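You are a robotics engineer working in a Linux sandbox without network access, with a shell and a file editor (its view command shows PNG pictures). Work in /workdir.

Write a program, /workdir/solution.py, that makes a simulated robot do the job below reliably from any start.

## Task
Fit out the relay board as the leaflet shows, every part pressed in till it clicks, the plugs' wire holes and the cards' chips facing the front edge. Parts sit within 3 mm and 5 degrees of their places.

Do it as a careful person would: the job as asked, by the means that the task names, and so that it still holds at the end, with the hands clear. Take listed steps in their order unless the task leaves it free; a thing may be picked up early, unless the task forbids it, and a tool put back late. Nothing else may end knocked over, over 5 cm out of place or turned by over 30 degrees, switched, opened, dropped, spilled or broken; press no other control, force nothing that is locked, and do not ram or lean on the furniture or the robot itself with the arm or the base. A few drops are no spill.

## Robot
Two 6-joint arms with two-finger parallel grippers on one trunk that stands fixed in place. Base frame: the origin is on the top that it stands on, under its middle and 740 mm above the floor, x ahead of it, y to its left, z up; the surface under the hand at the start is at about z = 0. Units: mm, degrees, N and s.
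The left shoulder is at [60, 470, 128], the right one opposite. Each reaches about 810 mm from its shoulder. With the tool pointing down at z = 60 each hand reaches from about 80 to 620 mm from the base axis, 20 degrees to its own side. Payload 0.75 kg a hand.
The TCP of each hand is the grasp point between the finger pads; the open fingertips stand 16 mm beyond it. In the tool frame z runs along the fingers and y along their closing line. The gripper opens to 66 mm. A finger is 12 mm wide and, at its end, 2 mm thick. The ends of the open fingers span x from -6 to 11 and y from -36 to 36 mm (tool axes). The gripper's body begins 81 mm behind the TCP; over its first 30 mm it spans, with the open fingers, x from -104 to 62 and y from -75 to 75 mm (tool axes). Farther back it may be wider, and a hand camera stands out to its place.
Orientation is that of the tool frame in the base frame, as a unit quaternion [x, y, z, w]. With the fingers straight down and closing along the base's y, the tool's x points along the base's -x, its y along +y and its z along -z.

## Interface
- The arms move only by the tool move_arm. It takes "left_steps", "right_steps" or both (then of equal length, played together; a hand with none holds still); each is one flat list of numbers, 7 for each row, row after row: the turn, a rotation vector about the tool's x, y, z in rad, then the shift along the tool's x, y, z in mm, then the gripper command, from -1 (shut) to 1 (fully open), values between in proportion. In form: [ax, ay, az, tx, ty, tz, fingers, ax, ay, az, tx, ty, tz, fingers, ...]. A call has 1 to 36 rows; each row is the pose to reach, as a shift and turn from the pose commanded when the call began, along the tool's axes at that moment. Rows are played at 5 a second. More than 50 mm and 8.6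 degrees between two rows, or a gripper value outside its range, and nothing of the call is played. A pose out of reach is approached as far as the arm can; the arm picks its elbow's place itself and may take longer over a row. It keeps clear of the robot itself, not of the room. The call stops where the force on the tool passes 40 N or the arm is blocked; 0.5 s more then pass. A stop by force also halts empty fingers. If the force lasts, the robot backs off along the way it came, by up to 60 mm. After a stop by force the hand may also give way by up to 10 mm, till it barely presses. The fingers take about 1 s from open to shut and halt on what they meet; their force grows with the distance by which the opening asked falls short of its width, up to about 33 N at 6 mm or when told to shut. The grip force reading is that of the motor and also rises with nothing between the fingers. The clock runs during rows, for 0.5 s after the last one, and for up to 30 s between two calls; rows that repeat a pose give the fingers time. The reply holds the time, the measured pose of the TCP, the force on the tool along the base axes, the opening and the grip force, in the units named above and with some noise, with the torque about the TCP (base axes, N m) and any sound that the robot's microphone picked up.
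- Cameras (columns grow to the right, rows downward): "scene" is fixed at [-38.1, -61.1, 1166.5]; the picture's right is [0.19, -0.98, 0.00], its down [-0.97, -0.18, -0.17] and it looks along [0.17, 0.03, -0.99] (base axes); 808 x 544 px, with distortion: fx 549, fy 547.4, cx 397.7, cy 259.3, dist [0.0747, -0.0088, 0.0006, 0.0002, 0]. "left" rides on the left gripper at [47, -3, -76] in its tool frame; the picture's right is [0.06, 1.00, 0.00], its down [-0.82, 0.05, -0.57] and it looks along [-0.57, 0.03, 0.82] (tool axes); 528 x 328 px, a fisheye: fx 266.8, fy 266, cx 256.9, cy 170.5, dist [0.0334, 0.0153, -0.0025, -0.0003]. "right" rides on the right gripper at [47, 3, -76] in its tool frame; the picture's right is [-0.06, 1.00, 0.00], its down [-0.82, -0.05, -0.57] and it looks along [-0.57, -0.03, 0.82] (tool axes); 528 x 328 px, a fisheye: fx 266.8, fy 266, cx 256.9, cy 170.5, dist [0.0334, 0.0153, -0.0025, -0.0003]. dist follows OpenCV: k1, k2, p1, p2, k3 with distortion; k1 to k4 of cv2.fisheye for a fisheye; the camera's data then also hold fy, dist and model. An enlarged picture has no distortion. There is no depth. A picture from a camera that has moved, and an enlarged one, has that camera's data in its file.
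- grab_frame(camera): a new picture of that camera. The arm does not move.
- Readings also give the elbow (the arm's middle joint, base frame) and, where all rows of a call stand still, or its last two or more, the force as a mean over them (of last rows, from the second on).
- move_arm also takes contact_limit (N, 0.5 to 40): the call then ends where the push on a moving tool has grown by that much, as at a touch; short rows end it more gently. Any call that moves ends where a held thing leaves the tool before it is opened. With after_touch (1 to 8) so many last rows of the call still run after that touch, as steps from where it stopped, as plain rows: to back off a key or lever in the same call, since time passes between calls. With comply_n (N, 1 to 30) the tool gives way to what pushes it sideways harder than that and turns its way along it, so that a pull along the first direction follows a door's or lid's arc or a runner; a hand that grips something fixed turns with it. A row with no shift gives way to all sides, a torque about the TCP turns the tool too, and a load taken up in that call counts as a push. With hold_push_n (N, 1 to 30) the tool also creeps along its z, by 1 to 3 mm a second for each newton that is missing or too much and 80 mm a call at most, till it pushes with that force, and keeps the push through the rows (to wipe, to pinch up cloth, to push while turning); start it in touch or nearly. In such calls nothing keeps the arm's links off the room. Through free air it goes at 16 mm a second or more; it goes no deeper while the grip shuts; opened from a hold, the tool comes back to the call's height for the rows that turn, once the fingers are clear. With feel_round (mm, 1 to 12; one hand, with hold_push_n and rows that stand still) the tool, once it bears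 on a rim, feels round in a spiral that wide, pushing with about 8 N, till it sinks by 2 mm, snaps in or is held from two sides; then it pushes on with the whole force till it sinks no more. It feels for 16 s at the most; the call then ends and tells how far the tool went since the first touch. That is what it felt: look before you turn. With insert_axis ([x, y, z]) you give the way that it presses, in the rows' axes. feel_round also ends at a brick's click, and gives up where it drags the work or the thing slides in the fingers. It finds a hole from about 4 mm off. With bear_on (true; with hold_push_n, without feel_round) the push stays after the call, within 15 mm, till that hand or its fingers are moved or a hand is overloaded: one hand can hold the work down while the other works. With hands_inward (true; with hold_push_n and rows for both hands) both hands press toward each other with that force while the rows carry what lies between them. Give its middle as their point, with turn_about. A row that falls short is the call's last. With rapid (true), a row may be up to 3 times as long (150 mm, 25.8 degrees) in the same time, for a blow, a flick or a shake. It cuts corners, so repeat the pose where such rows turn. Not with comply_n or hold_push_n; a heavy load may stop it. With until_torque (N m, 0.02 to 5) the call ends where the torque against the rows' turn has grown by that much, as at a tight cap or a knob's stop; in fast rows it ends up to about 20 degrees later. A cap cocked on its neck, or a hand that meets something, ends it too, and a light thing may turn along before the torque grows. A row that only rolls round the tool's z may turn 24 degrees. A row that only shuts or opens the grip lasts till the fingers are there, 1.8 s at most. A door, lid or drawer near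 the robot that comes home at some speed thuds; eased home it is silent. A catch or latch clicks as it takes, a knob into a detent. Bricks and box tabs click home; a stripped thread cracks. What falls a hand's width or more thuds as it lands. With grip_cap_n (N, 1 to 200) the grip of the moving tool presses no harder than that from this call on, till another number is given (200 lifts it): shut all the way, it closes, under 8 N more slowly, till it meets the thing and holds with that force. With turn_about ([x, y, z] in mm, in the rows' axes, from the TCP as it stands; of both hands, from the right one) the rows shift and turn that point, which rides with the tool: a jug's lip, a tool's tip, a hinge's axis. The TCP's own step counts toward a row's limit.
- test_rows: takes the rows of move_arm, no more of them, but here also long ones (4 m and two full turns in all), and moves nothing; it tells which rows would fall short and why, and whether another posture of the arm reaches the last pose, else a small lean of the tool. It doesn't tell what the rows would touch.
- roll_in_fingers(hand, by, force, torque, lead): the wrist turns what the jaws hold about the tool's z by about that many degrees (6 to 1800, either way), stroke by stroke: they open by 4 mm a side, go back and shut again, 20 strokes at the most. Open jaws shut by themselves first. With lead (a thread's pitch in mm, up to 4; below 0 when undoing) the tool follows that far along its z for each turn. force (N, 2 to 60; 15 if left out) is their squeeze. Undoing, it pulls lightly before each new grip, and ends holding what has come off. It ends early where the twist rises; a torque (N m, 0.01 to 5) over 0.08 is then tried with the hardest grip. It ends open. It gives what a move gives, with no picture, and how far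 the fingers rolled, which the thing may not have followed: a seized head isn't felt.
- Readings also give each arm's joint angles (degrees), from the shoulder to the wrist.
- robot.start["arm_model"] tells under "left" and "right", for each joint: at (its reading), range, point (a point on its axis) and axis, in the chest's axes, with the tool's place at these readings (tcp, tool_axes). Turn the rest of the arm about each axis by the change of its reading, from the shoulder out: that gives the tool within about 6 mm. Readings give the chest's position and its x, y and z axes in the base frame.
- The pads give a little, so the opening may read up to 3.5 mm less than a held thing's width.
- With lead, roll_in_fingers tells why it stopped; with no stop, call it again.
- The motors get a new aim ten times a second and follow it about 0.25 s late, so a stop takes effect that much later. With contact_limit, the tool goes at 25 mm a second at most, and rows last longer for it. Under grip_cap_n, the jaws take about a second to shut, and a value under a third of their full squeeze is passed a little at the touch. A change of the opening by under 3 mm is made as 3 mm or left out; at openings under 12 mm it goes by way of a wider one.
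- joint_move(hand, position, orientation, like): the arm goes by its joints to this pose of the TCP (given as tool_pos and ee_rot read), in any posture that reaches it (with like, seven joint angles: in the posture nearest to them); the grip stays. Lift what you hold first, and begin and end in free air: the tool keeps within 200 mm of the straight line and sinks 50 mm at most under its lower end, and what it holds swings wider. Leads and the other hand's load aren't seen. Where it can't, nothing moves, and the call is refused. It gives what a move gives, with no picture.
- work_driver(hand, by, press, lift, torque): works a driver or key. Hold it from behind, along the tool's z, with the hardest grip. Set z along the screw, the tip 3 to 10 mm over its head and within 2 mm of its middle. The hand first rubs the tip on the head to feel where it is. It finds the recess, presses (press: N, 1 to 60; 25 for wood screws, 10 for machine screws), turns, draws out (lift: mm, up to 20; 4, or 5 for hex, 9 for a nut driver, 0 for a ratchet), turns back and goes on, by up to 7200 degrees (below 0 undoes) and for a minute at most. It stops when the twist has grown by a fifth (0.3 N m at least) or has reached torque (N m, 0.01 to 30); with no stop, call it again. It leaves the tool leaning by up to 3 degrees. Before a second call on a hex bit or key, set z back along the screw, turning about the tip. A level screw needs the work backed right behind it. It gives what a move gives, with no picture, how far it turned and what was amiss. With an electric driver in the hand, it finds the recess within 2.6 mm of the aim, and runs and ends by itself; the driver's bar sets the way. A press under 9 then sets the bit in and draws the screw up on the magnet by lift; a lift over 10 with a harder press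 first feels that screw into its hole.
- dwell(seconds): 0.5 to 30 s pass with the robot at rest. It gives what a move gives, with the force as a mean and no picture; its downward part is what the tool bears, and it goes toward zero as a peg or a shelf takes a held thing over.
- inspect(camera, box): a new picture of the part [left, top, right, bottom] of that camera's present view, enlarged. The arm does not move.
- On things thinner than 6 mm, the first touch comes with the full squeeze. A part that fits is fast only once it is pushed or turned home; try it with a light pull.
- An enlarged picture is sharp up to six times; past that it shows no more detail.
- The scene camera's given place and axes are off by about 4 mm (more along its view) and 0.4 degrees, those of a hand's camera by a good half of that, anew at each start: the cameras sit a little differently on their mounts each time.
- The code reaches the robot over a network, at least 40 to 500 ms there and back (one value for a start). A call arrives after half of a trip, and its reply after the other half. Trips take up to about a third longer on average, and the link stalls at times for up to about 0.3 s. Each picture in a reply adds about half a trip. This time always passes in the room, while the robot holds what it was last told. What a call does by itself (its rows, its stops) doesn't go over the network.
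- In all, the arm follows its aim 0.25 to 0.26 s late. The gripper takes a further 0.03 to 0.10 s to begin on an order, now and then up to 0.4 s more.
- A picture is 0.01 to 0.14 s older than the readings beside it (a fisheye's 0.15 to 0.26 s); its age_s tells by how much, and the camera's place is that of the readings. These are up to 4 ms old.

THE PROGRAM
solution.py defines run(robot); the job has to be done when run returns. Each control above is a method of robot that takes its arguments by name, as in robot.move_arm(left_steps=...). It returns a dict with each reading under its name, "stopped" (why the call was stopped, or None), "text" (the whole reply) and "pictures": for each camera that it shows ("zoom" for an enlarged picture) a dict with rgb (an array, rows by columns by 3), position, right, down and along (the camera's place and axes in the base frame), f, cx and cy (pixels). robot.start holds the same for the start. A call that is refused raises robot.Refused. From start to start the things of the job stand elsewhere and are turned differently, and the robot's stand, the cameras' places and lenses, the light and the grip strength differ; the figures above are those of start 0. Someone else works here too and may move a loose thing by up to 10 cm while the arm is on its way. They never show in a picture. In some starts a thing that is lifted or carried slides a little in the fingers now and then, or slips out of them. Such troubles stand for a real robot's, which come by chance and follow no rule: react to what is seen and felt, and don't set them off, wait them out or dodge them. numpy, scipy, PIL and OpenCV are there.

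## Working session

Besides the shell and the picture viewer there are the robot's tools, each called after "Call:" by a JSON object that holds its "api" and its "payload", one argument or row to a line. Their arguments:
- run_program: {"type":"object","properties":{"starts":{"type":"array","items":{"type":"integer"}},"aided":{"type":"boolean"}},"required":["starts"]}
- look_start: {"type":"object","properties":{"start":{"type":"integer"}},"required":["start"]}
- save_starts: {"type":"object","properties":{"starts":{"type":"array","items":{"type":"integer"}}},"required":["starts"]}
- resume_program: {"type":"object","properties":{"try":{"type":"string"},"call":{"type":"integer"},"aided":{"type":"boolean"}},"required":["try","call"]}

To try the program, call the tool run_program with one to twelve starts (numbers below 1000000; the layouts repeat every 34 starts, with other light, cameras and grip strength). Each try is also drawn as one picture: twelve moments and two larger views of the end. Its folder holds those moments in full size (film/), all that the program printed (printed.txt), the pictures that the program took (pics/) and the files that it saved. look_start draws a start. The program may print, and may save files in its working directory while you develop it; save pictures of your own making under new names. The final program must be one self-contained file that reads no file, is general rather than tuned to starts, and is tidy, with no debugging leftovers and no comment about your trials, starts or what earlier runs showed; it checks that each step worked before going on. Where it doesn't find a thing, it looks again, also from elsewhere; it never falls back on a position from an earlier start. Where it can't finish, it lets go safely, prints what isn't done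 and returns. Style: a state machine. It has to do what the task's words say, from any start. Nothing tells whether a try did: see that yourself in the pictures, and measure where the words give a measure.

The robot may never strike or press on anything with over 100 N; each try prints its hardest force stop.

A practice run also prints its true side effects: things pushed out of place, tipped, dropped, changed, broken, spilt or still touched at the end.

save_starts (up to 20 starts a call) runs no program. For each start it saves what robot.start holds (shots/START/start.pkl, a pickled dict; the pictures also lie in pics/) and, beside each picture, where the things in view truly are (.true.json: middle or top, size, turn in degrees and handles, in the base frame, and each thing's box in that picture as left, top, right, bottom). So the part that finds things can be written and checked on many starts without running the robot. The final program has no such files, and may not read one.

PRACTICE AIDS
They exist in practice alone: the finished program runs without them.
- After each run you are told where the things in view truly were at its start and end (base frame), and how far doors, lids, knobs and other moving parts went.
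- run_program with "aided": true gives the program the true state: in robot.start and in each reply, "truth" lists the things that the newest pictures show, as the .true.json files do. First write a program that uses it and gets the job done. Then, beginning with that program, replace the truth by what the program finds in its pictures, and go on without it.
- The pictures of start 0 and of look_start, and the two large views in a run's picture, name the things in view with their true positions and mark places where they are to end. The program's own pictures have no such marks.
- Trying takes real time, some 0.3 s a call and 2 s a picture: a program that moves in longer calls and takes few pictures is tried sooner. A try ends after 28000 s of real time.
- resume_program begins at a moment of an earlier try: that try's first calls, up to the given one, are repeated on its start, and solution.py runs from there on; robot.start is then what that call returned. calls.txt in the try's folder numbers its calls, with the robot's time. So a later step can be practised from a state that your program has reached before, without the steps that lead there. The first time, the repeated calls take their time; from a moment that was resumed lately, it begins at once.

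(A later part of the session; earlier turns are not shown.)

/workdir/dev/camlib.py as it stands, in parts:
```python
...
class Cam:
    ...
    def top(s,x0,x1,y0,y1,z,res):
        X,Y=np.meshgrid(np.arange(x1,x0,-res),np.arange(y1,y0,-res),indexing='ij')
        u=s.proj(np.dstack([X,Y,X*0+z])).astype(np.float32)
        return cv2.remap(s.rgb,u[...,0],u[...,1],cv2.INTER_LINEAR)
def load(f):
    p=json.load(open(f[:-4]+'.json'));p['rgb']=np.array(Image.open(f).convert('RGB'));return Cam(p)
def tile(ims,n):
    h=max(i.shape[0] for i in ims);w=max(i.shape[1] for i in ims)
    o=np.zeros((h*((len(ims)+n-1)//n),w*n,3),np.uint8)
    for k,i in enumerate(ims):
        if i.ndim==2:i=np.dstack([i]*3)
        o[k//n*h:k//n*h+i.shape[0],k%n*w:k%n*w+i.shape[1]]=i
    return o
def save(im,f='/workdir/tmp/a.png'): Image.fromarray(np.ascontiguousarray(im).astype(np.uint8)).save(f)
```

View /workdir/tmp/a.png

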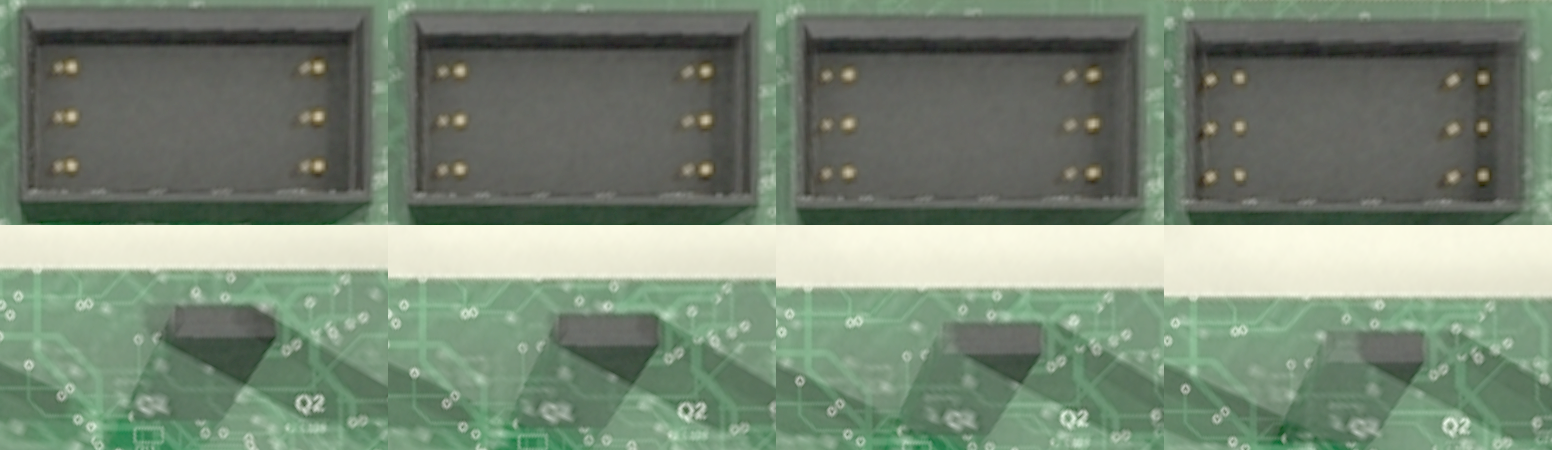

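```bash
cd /workdir; ls; ls dev runs; cat dev/base0.py; cat dev/kin.py; cat dev/camlib.py
```

```text
dev
pics
runs
shots
solution.py
start0
tmp
dev:
ba.py
base0.py
camlib.py
kin.py
mont.py
sock.py
t1.py
t2.py
t3.py
t4.py
t5.py
t6.py
t7.py
t8.py

runs:
002_start1
004_start1
005_start1
006_start0
006_start1
006_start8
007_start0
007_start1
007_start35
007_start69
007_start7
007_start8
import numpy as np, time, pickle, os
from scipy.spatial.transform import Rotation as Rot
DOWN=np.diag([-1.,1,-1])
def Rz(d): return Rot.from_euler('z',d,degrees=True).as_matrix()
def Ry(d): return Rot.from_euler('y',d,degrees=True).as_matrix()
def Rx(d): return Rot.from_euler('x',d,degrees=True).as_matrix()
LOG=[]
class A:
    def __init__(s,robot,h):
        s.r=robot;s.h=h;s.last=robot.start
        s.p,s.R=s.read();s.g=1.
    def read(s): return np.array(s.last[s.h+'_tool_pos']),Rot.from_quat(s.last[s.h+'_ee_rot']).as_matrix()
    def go(s,p,R=None,g=None,step=45,hold=1,**kw):
        R=s.R if R is None else R; p=np.array(p,float)
        if g is not None:s.g=g
        rv=Rot.from_matrix(s.R.T@R).as_rotvec(); d=s.R.T@(p-s.p)
        n=int(max(1,np.ceil(np.linalg.norm(d)/step),np.ceil(np.degrees(np.linalg.norm(rv))/8.4)))
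        rows=[[*(rv*min(1,(i+1)/n)),*(d*min(1,(i+1)/n)),s.g] for i in range(n+hold)]
        s.last=s.r.move_arm(**{s.h+'_steps':[float(x) for r in rows for x in r]},**kw)
        s.p,s.R=p,R
        LOG.append(dict(kind='move',h=s.h,p=p,R=R,r=s.last))
        if s.last['stopped']:print('STOP',s.h,p,s.last['stopped'])
        return s.last
    def zoom(s,box,cam=None):
        r=s.r.inspect(camera=cam or s.h,box=[int(b) for b in box])
        LOG.append(dict(kind='zoom',h=cam or s.h,r=s.last,pic=r['pictures']['zoom'],truth=r.get('truth'),box=box))
        return r
import numpy as np
from scipy.spatial.transform import Rotation as Rot
def rx(a):c,s=np.cos(a),np.sin(a);return np.array([[1,0,0],[0,c,-s],[0,s,c]])
def ry(a):c,s=np.cos(a),np.sin(a);return np.array([[c,0,s],[0,1,0],[-s,0,c]])
def rz(a):c,s=np.cos(a),np.sin(a);return np.array([[c,-s,0],[s,c,0],[0,0,1]])
SG={'right':1,'left':-1}
def qof(r,h):
    q=np.radians(np.array(r[h+'_joint angles'])[[0,1,3,4,5,6]]);q[[0,3,5]]*=SG[h];return q
TOOL=np.array([[0,0,1],[0,1,0],[-1,0,0.]])
def chain(q,h,d=np.zeros(4)):
    p=np.array([60,-470*SG[h],128.]);out=[]
    R=rz(q[0]);out.append((p,R[:,2],R))
    R=R@ry(q[1]);out.append((p,R[:,1],R))
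    p=p+R@[59.55+d[0],0,300+d[1]];R=R@ry(q[2]-np.pi/2);out.append((p,R[:,1],R))
    p=p+R@[300+d[2],0,0];R=R@rx(q[3]);out.append((p,R[:,0],R))
    R=R@ry(q[4]);out.append((p,R[:,1],R))
    R=R@rx(q[5]);out.append((p,R[:,0],R))
    return p+R[:,0]*(199.8+d[3]),R@TOOL,out
def fk(q,h): return chain(q,h)[:2]
def jac(q,h):
    p,R,o=chain(q,h);return np.array([np.r_[np.cross(a,p-c),a] for c,a,_ in o]).T
def ik(p,R,h,q):
    for i in range(20):
        a,A=fk(q,h);e=np.r_[p-a,Rot.from_matrix(R@A.T).as_rotvec()]
        q=q+np.linalg.solve(jac(q,h),e)
        if np.abs(e).max()<1e-6:break
    return q
import numpy as np, cv2, json, pickle
from PIL import Image
class Cam:
    def __init__(s,p):
        s.rgb=p['rgb'];s.pos=np.array(p['position'],float)
        R=np.array([p['right'],p['down'],p['along']],float).T
        u,_,v=np.linalg.svd(R);s.R=u@v
        s.K=np.array([[p['f'],0,p['cx']],[0,p.get('fy',p['f']),p['cy']],[0,0,1.]])
        s.dist=np.array(p.get('dist',[0,0,0,0,0]),float);s.fish=p.get('model')=='fisheye'
    def proj(s,P):
        P=np.asarray(P,float);c=((P.reshape(-1,3)-s.pos)@s.R)
        if s.fish: u=cv2.fisheye.projectPoints(c[:,None],np.zeros(3),np.zeros(3),s.K,s.dist)[0]
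        else: u=cv2.projectPoints(c,np.zeros(3),np.zeros(3),s.K,s.dist)[0]
        return u.reshape(P.shape[:-1]+(2,))
    def ray(s,uv):
        uv=np.asarray(uv,float).reshape(-1,1,2)
        n=(cv2.fisheye.undistortPoints(uv,s.K,s.dist) if s.fish else cv2.undistortPoints(uv,s.K,s.dist)).reshape(-1,2)
        return np.c_[n,np.ones(len(n))]@s.R.T
    def hit(s,uv,z):
        d=s.ray(uv);return s.pos+d*((z-s.pos[2])/d[:,2])[:,None]
    def top(s,x0,x1,y0,y1,z,res):
        X,Y=np.meshgrid(np.arange(x1,x0,-res),np.arange(y1,y0,-res),indexing='ij')
        u=s.proj(np.dstack([X,Y,X*0+z])).astype(np.float32)
        return cv2.remap(s.rgb,u[...,0],u[...,1],cv2.INTER_LINEAR)
def load(f):
    p=json.load(open(f[:-4]+'.json'));p['rgb']=np.array(Image.open(f).convert('RGB'));return Cam(p)
def tile(ims,n):
    h=max(i.shape[0] for i in ims);w=max(i.shape[1] for i in ims)
    o=np.zeros((h*((len(ims)+n-1)//n),w*n,3),np.uint8)
    for k,i in enumerate(ims):
        if i.ndim==2:i=np.dstack([i]*3)
        o[k//n*h:k//n*h+i.shape[0],k%n*w:k%n*w+i.shape[1]]=i
    return o
def save(im,f='/workdir/tmp/a.png'): Image.fromarray(np.ascontiguousarray(im).astype(np.uint8)).save(f)
```

```bash
cd /workdir; cat solution.py; cat dev/t5.py; cat dev/sock.py; ls shots/0 shots/0/pics; cat shots/0/pics/000_scene.true.json | head -c 3000
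```

```text
import numpy as np, time, pickle, os
from scipy.spatial.transform import Rotation as Rot
DOWN=np.diag([-1.,1,-1])
def Rz(d): return Rot.from_euler('z',d,degrees=True).as_matrix()
def Ry(d): return Rot.from_euler('y',d,degrees=True).as_matrix()
def Rx(d): return Rot.from_euler('x',d,degrees=True).as_matrix()
LOG=[]
class A:
    def __init__(s,robot,h):
        s.r=robot;s.h=h;s.last=robot.start
        s.p,s.R=s.read();s.g=1.
    def read(s): return np.array(s.last[s.h+'_tool_pos']),Rot.from_quat(s.last[s.h+'_ee_rot']).as_matrix()
    def go(s,p,R=None,g=None,step=45,hold=1,**kw):
        R=s.R if R is None else R; p=np.array(p,float)
        if g is not None:s.g=g
        rv=Rot.from_matrix(s.R.T@R).as_rotvec(); d=s.R.T@(p-s.p)
        n=int(max(1,np.ceil(np.linalg.norm(d)/step),np.ceil(np.degrees(np.linalg.norm(rv))/8.4)))
        rows=[[*(rv*min(1,(i+1)/n)),*(d*min(1,(i+1)/n)),s.g] for i in range(n+hold)]
        s.last=s.r.move_arm(**{s.h+'_steps':[float(x) for r in rows for x in r]},**kw)
        s.p,s.R=p,R
        LOG.append(dict(kind='move',h=s.h,p=p,R=R,r=s.last))
        if s.last['stopped']:print('STOP',s.h,p,s.last['stopped'])
        return s.last
    def zoom(s,box,cam=None):
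        r=s.r.inspect(camera=cam or s.h,box=[int(b) for b in box])
        LOG.append(dict(kind='zoom',h=cam or s.h,r=s.last,pic=r['pictures']['zoom'],truth=r.get('truth'),box=box))
        return r
import numpy as np
from scipy.spatial.transform import Rotation as Rot
def rx(a):c,s=np.cos(a),np.sin(a);return np.array([[1,0,0],[0,c,-s],[0,s,c]])
def ry(a):c,s=np.cos(a),np.sin(a);return np.array([[c,0,s],[0,1,0],[-s,0,c]])
def rz(a):c,s=np.cos(a),np.sin(a);return np.array([[c,-s,0],[s,c,0],[0,0,1]])
SG={'right':1,'left':-1}
def qof(r,h):
    q=np.radians(np.array(r[h+'_joint angles'])[[0,1,3,4,5,6]]);q[[0,3,5]]*=SG[h];return q
TOOL=np.array([[0,0,1],[0,1,0],[-1,0,0.]])
def chain(q,h,d=np.zeros(4)):
    p=np.array([60,-470*SG[h],128.]);out=[]
    R=rz(q[0]);out.append((p,R[:,2],R))
    R=R@ry(q[1]);out.append((p,R[:,1],R))
    p=p+R@[59.55+d[0],0,300+d[1]];R=R@ry(q[2]-np.pi/2);out.append((p,R[:,1],R))
    p=p+R@[300+d[2],0,0];R=R@rx(q[3]);out.append((p,R[:,0],R))
    R=R@ry(q[4]);out.append((p,R[:,1],R))
    R=R@rx(q[5]);out.append((p,R[:,0],R))
    return p+R[:,0]*(199.8+d[3]),R@TOOL,out
def fk(q,h): return chain(q,h)[:2]
def jac(q,h):
    p,R,o=chain(q,h);return np.array([np.r_[np.cross(a,p-c),a] for c,a,_ in o]).T
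def ik(p,R,h,q):
    for i in range(20):
        a,A=fk(q,h);e=np.r_[p-a,Rot.from_matrix(R@A.T).as_rotvec()]
        q=q+np.linalg.solve(jac(q,h),e)
        if np.abs(e).max()<1e-6:break
    return q
def jm(a,p,R):
    q=Rot.from_matrix(R).as_quat()
    a.last=a.r.joint_move(hand=a.h,position=[float(x) for x in p],orientation=[float(x) for x in q]);a.p=np.array(p,float);a.R=R
    LOG.append(dict(kind='jm',h=a.h,p=a.p,R=R,r=a.last))
def friction(a,sg,rng):
    for P,yaw in (([250,sg*30,130],0),([200,sg*150,120],0),([330,sg*100,130],0)):
        jm(a,np.add(P,[0,0,40]),DOWN);a.go(P,DOWN,hold=0)
        q0=ik(a.p,a.R,a.h,qof(a.last,a.h));q=q0.copy()
        for k in range(22):
            if k%5==4:
                a.last=a.r.dwell(seconds=1.5);LOG.append(dict(kind='dwell',h=a.h,p=a.p,R=a.R,r=a.last));continue
            if k%5==0: dirn=rng.choice([-1,1],6);q=q0+np.radians(dirn*np.array([.6,1.2,1.,1.2,.9,.8]))
            else: q=q+np.radians(dirn*rng.uniform(0,1,6)**2*.4)
            a.go(*fk(q,a.h),hold=0)
def pix(p,P):
    d=np.array(P)-p['position'];return np.array([d@p['right'],d@p['down']])/(d@p['along'])*p['f']+[p['cx'],p['cy']]
def closeup(a,P,yaw,tilt,half=45,dist=125):
    R=Rz(yaw)@Ry(tilt)@DOWN
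    cam=np.array(P)-R@np.array([-.33,0,.944])*dist
    p=cam-R@[47,0,-76]
    try: jm(a,p+[0,0,8],R)
    except a.r.Refused as e: print('refused',P,yaw,tilt,str(e)[:200]);return
    a.zoom([257-half,100-half,257+half,100+half]);LOG[-1]['what']=P
def run(robot):
    s=int(os.getcwd().split('start')[-1])
    L=A(robot,'left');R=A(robot,'right')
    park={'left':[250,640,300],'right':[250,-640,300]}
    L.go(park['left'],DOWN);R.go(park['right'],DOWN)
    sc=robot.start['pictures']['scene']
    try:
        if s in (0,8):
            for a,sg in ((R,-1),(L,1)):
                friction(a,sg,np.random.default_rng(s));jm(a,park[a.h],DOWN)
        if s==7:
            P=np.array([230,170,130.]);d=P-sc['position'];y0=np.degrees(np.arctan2(d[1],d[0]))
            for yaw,g in ((0,1),(0,-1),(0,0),(-90,1),(90,1),(-45,1)):
                jm(L,P,Rz(y0+yaw)@Ry(0)@DOWN);L.go(P,g=g,hold=6)
                u=pix(sc,P+[0,0,55]);L.zoom([u[0]-170,u[1]-114,u[0]+170,u[1]+114],'scene');L.zoom([200,70,320,190] if g<1 else [150,20,370,200])
        if s in (1,35):
            T=[t for t in robot.start['truth']]
            for t in T:
                x,y,z=t['centre'];a=L if y>0 else R
                if s==1 and y>0 and t['name'] in ('heat sink','yellow fuse','orange relay') or s==35 and y<0 and t['name']!='two-way terminal plug' and t['name']!='three-way terminal plug':
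                    for dy in (0,90,180) if t['tilt'] or 'plug' in t['name'] or 'card' in t['name'] else (90,):
                        yaw=(t['yaw']+dy+180)%360-180
                        if abs(yaw)>150 and 0:continue
                        jm(a,[x,y,160],DOWN)
                        closeup(a,t['centre'],yaw,20,55,150)
        if s==69:
            for a,P in ((R,[302-19,18-108,30]),(R,[302+75,18-26,30]),(R,[302-75,18-50,30]),(R,[302+25,18-50,30]),(R,[302-25,18-50,30]),(L,[302+75,18+110,30])):
                if a is L: jm(R,park['right'],DOWN)
                for yaw,tilt in ((0,0),(0,25),(-60 if a is R else 60,-15)):
                    closeup(a,P,yaw,tilt,42,140)
    finally:
        pickle.dump(LOG,open('log.pkl','wb'))
import sys;sys.path.insert(0,'dev')
from camlib import *;from kin import *
from scipy.optimize import least_squares
np.set_printoptions(suppress=True,linewidth=200,precision=2)
for s in (0,1):
  E=[]
  for e in pickle.load(open(f'runs/006_start{s}/log.pkl','rb')):
    if e['kind']!='move':continue
    h=e['h'];p,R=fk(qof(e['r'],h),h)
    E.append(np.r_[p-e['r'][h+'_tool_pos'],np.degrees((Rot.from_matrix(R)*Rot.from_quat(e['r'][h+'_ee_rot']).inv()).as_rotvec())])
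  print(np.mean(E,0),np.std(E,0))
def grav(q,h):
    p,R,o=chain(q,h)
    pts=[(1,o[1][0]*.4+o[2][0]*.6,.8),(2,o[2][0]*.6+o[3][0]*.4,.35),(3,o[2][0]*.2+o[3][0]*.8,.4),(4,p-R[:,2]*160,.15),(5,p+R@[-20,0,-105],.6)]
    return np.array([sum(np.cross(c-o[j][0],[0,0,-9.8*m])@o[j][1] for k,c,m in pts if k>=j) for j in range(6)])/1000
for s,B in {0:(255,45),1:(308,3),8:(286,60)}.items():
    L,cams=pickle.load(open(f'tmp/ba{s}.pkl','rb'));st=pickle.load(open(f'shots/{s}/start.pkl','rb'))
    D=[]
    for e,c in list(zip(L,cams))[2:]:
        h=e['h'];c0=Cam(st['pictures'][h]);R0=Rot.from_quat(st[h+'_ee_rot']).as_matrix()
        Rm=R0.T@c0.R;pm=R0.T@(c0.pos-st[h+'_tool_pos'])
        c1=Cam(e['pic']);R=c1.R@Rm.T;p=c1.pos-R@pm
        q=ik(p,R,h,qof(e['r'],h));D.append((h,q,Rm,pm,c,grav(q,h)))
    for mode in range(4):
        def res(x):
            out=[]
            for h,q,Rm,pm,c,g in D:
                a=x[5:31] if h=='left' else x[31:57]
                dq=np.radians(a[:6]+(mode>=1)*a[12:18]*g+(mode>=2)*a[18:24]*np.tanh(g/.02)*[0,0,0,1,1,0])
                p,R=fk(q+dq,h)
                if mode>=3:
                    T=Rot.from_rotvec(np.radians([a[24],a[25],0])).as_matrix();b=np.array([60,-470*SG[h],0]);p=b+T@(p-b);R=T@R
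                pc=p+R@(pm+a[6:9]);Rc=R@Rot.from_rotvec(np.radians(a[9:12])).as_matrix()@Rm
                Z=rz(np.radians(x[3]))
                out.append(np.r_[Z@c.pos*(1+x[4]/100)+[B[0],B[1],18]+x[:3]-pc,3*np.degrees(Rot.from_matrix(Z@c.R@Rc.T).as_rotvec())])
            pr=np.r_[[20,20,5,.3,.5],np.tile([3]*6+[1.5]*3+[.3]*3+[3]*6+[1]*6+[1,1],2)]
            return np.r_[np.ravel(out),.2*x/pr]
        r=least_squares(res,np.zeros(57))
        f=r.fun[:6*len(D)].reshape(-1,6);print(s,mode,'rms',f.std(0)/[1,1,1,3,3,3],'board',r.x[:5])
        if mode in(1,2):print('  L',r.x[5:29],'\n  R',r.x[31:55])
import sys;sys.path.insert(0,'dev')
from camlib import *
from scipy.optimize import least_squares
from scipy.ndimage import map_coordinates
np.set_printoptions(suppress=True,linewidth=200,precision=2)
L,cams=pickle.load(open('tmp/ba0.pkl','rb'));cams=cams[2:]
k=55/54.71
for c in cams:c.pos=(c.pos-[-71.9,10.43,0])*k+[-75,5,0]
# ortho views of single features, each picture rectified at the feature's height and averaged
def view(x,y,z,w,h,res=.1):
    ims=[]
    for c in cams:
        u=c.proj(np.array([[x-h,y-w,z],[x+h,y+w,z],[x-h,y+w,z],[x+h,y-w,z]]))
        if u.min()>0 and u.max()<527 and (u[:,1].max()<335 or (u[:,0].min()>125 and u[:,0].max()<385)):ims.append(c.top(x-h,x+h,y-w,y+w,z,res).astype(float))
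    return np.mean(ims,0),len(ims)
def edges(im,h,w,res=.1):
    g=np.log(im+8);out=[]
    for ax,half in((0,h),(1,w)):
        n=g.shape[1-ax];p=g.take(range(n//2-30,n//2+30),1-ax).mean(1-ax);d=np.linalg.norm(p[2:]-p[:-2],axis=1)
        pk=[i for i in range(2,len(d)-2) if d[i]==d[i-2:i+3].max() and d[i]>.25*d.max()]
        out.append([round(half-(i+1+.5*(d[i-1]-d[i+1])/(d[i-1]-2*d[i]+d[i+1]))*res,2) for i in pk])
    return out
F={'X1':(-75,115,10,17,12),'X2':(-75,60,10,25,12),'X4':(-75,-50,10,21,12),'NET':(-19,-109,10,22,12),'CTL':(56,-109,10,27,12),'DC':(75,-26,8,31,18),'K2':(25,60,10,20,16),'K4':(25,-50,10,20,16),'F2':(-25,60,11,14,12),'F4':(-25,-50,11,14,12),
'mK1':(2,121,0,8,4.5),'mK2':(2,66,0,8,4.5),'mK4':(2,-44,0,8,4.5),'mF1':(-44,121,0,8,4.5),'mF3':(-44,11,0,8,4.5),'mF4':(-44,-44,0,8,4.5)}
for n,(x,y,z,w,h) in F.items():
    im,m=view(x,y,z,w,h);print(n,m,*[list(map(float,e)) for e in edges(im,h,w)])
ims=[]
for z in (7,8,9,10):ims.append(view(75,-26,z,31,18,.16)[0])
for z in (20,22,24,26):ims.append(view(75,55,z,31,18,.16)[0])
save(255*(tile([i.astype(np.uint8) for i in ims],4)/160.).clip(0,1)**.5)
shots/0:
pics
start.pkl

shots/0/pics:
000_left.json
000_left.png
000_left.true.json
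000_right.json
000_right.png
000_right.true.json
000_scene.json
000_scene.png
000_scene.true.json
{"time_s": 0.0, "things": [{"name": "blue relay", "centre": [114.0, 207.0, 17.0], "size": [28.0, 21.0, 34.0], "yaw": -119.0, "tilt": 0, "foot_top_z": [0.0, 34.0], "box": [278, 249, 297, 266]}, {"name": "orange relay", "centre": [151.0, 316.0, 11.0], "size": [28.0, 21.0, 34.0], "yaw": 10.0, "tilt": 90, "foot_top_z": [0.0, 21.0], "box": [233, 224, 252, 240]}, {"name": "orange relay", "centre": [259.0, 277.0, 17.0], "size": [28.0, 21.0, 34.0], "yaw": -115.0, "tilt": 0, "foot_top_z": [0.0, 34.0], "box": [261, 178, 281, 197]}, {"name": "blue relay", "centre": [338.0, 493.0, 17.0], "size": [28.0, 21.0, 34.0], "yaw": -83.0, "tilt": 0, "foot_top_z": [0.0, 34.0], "box": [175, 127, 192, 143]}, {"name": "pink fuse", "centre": [231.0, 337.0, 7.0], "size": [16.0, 13.0, 27.0], "yaw": 93.0, "tilt": 90, "foot_top_z": [0.0, 13.0], "box": [237, 189, 248, 203]}, {"name": "green fuse", "centre": [341.0, 260.0, 7.0], "size": [16.0, 13.0, 27.0], "yaw": -127.0, "tilt": 90, "foot_top_z": [0.0, 13.0], "box": [281, 148, 295, 162]}, {"name": "red fuse", "centre": [66.0, 265.0, 7.0], "size": [16.0, 13.0, 27.0], "yaw": -147.0, "tilt": 90, "foot_top_z": [0.0, 13.0], "box": [250, 269, 265, 281]}, {"name": "yellow fuse", "centre": [378.0, 450.0, 7.0], "size": [16.0, 13.0, 27.0], "yaw": -65.0, "tilt": 90, "foot_top_z": [0.0, 13.0]}, {"name": "three-way terminal plug", "centre": [238.0, -156.0, 9.0], "size": [23.0, 18.0, 25.0], "yaw": -134.0, "tilt": 90, "foot_top_z": [0.0, 18.0], "box": [456, 227, 472, 242]}, {"name": "five-way terminal plug", "centre": [70.0, -305.0, 13.0], "size": [38.0, 18.0, 25.0], "yaw": -129.0, "tilt": 0, "foot_top_z": [0.0, 25.0], "box": [512, 313, 533, 333]}, {"name": "two-way terminal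 plug", "centre": [193.0, -173.0, 13.0], "size": [15.0, 18.0, 25.0], "yaw": -86.0, "tilt": 0, "foot_top_z": [0.0, 25.0], "box": [465, 250, 474, 260]}, {"name": "four-way terminal plug", "centre": [101.0, -214.0, 9.0], "size": [30.0, 18.0, 25.0], "yaw": -161.0, "tilt": 90, "foot_top_z": [0.0, 18.0], "box": [474, 293, 488, 309]}, {"name": "green control card", "centre": [247.0, -227.0, 23.0], "size": [48.0, 12.0, 46.0], "yaw": -95.0, "tilt": 0, "foot_top_z": [0.0, 46.0], "box": [487, 230, 512, 242]}, {"name": "blue network card", "centre": [359.0, -199.0, 23.0], "size": [48.0, 12.0, 46.0], "yaw": -112.0, "tilt": 0, "foot_top_z": [0.0, 46.0], "box": [484, 174, 507, 192]}, {"name": "silver converter", "centre": [84.0, -134.0, 10.0], "size": [51.0, 25.0, 19.0], "yaw": -176.0, "tilt": 0, "foot_top_z": [0.0, 19.0], "box": [435, 288, 450, 315]}, {"name": "heat sink", "centre": [435.0, 399.0, 12.0], "size": [30.0, 24.0, 34.0], "yaw": -33.0, "tilt": 90, "foot_top_z": [0.0, 24.0], "box": [227, 92, 247, 115]}]}
```

View /workdir/start0/pics/000_scene.png

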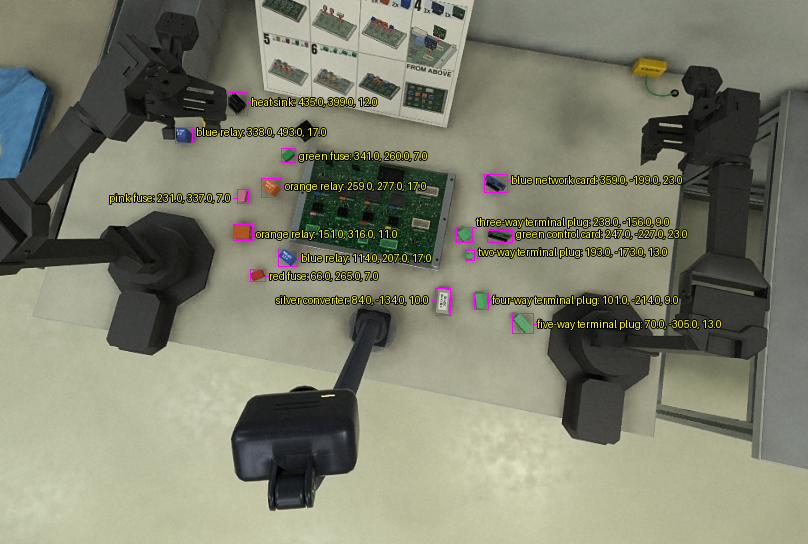

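```bash
cd /workdir; cat > dev/v1.py <<'E'
import sys;sys.path.insert(0,'dev')
from camlib import *
ims=[]
for s in (1,35):
    L=pickle.load(open(f'runs/007_start{s}/log.pkl','rb'))
    ims+=[cv2.resize(e['pic']['rgb'],(264,264),interpolation=cv2.INTER_AREA) for e in L if e['kind']=='zoom']
print(len(ims))
save(tile(ims[:35],7))
E
python dev/v1.py
```

```text
23
```

View /workdir/tmp/a.png

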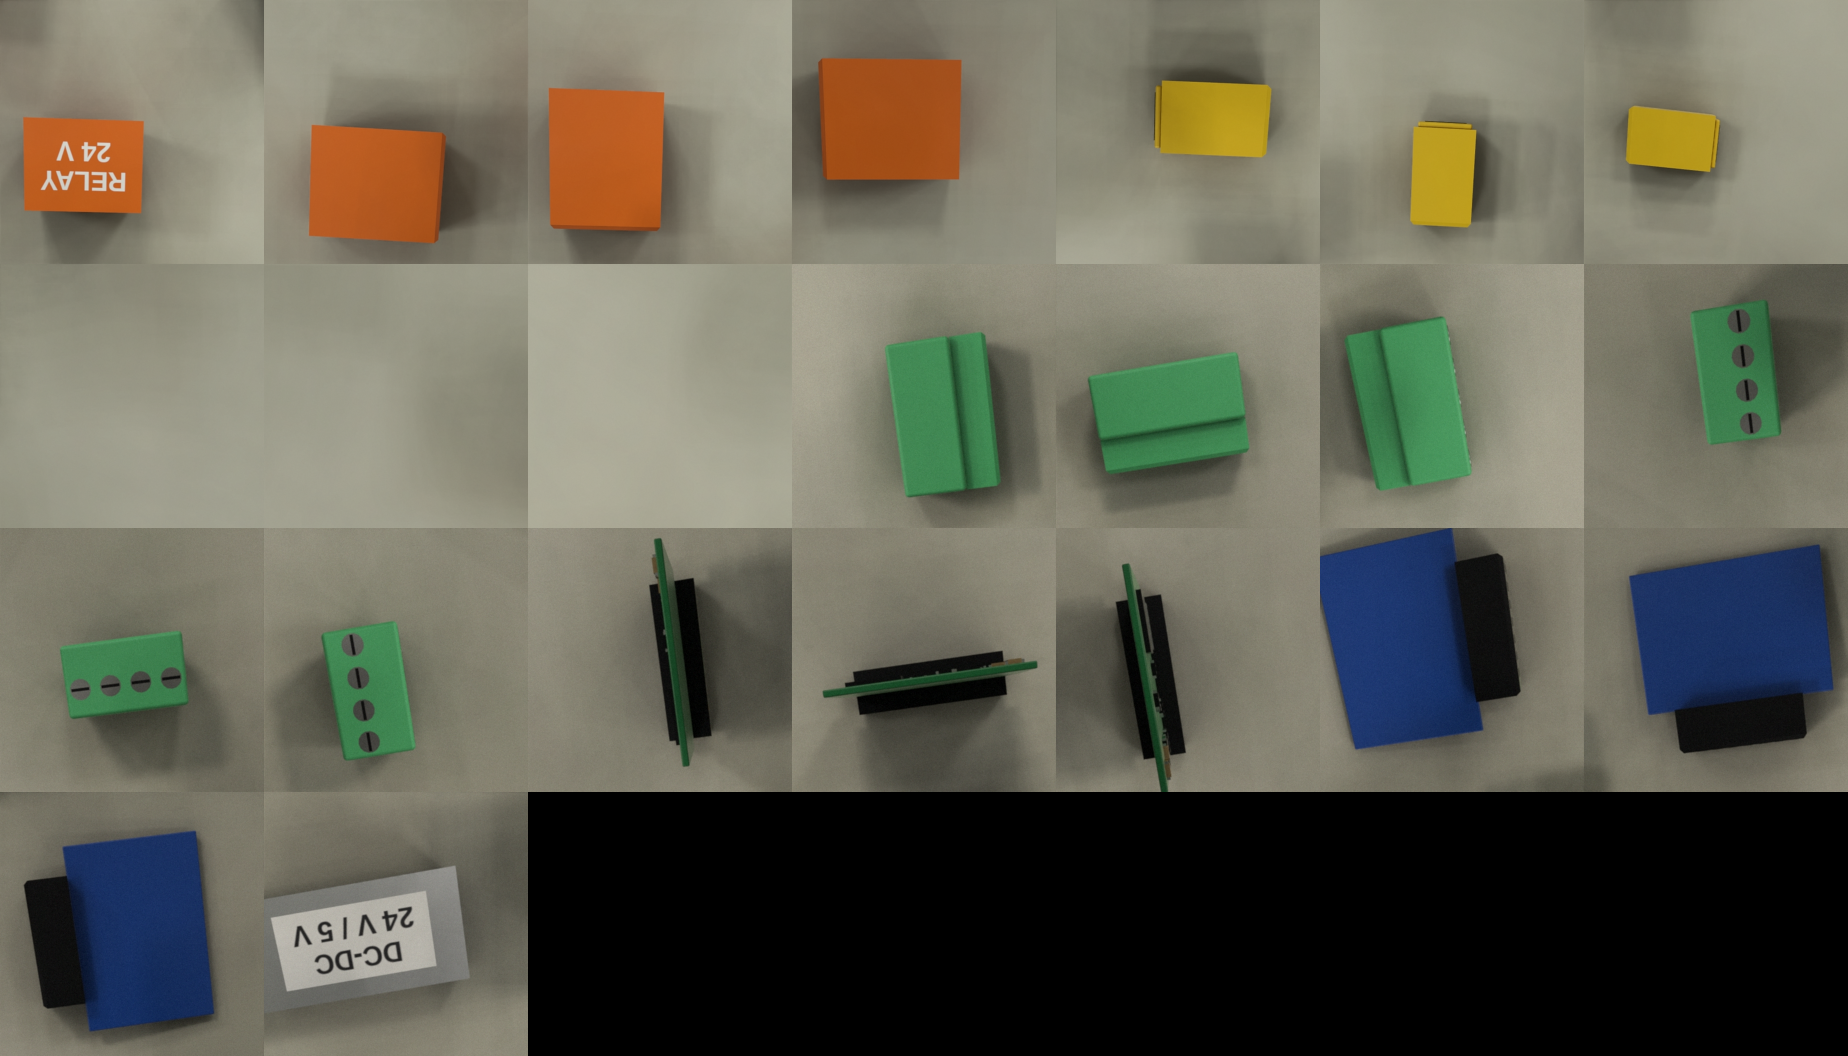

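```bash
cd /workdir; cat > dev/v2.py <<'E'
import sys;sys.path.insert(0,'dev')
from camlib import *
L,cams=pickle.load(open('tmp/ba0.pkl','rb'));cams=cams[2:]
k=55/54.71
for c in cams:c.pos=(c.pos-[-71.9,10.43,0])*k+[-75,5,0]
ims=[]
for c in cams:
    im=c.top(-115,115,-170,170,0,.3).astype(float)
    m=Cam(dict(rgb=np.zeros((528,528),np.uint8),position=c.pos,right=c.R[:,0],down=c.R[:,1],along=c.R[:,2],f=c.K[0,0],cx=c.K[0,2],cy=c.K[1,2]))
    m.rgb[:335]=255;m.rgb[:,125:385]=255
    w=m.top(-115,115,-170,170,0,.3)>250
    im[~w]=np.nan;ims.append(im.astype(np.float32))
o=np.nan_to_num(np.nanmedian(ims,0))
L=pickle.load(open('runs/007_start69/log.pkl','rb'))
z=[cv2.resize(e['pic']['rgb'],(189,189),interpolation=cv2.INTER_AREA) for e in L if e['kind']=='zoom']
t=tile(z,6)
save(np.vstack([255*(o[:,:1134]/255).clip(0,1)**.7,255*(t/255.)**.7]))
print(len(cams),cams[0].K,[c.pos.round() for c in cams[:3]])
E
python dev/v2.py 2>&1 | tail -5
```

```text
/workdir/dev/v2.py:13: RuntimeWarning: All-NaN slice encountered
  o=np.nan_to_num(np.nanmedian(ims,0))
22 [[436.5   0.  256.4]
 [  0.  436.5 446.7]
 [  0.    0.    1. ]] [array([ -44., -105.,  218.]), array([-44., -39., 218.]), array([ -13., -102.,  151.])]
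```

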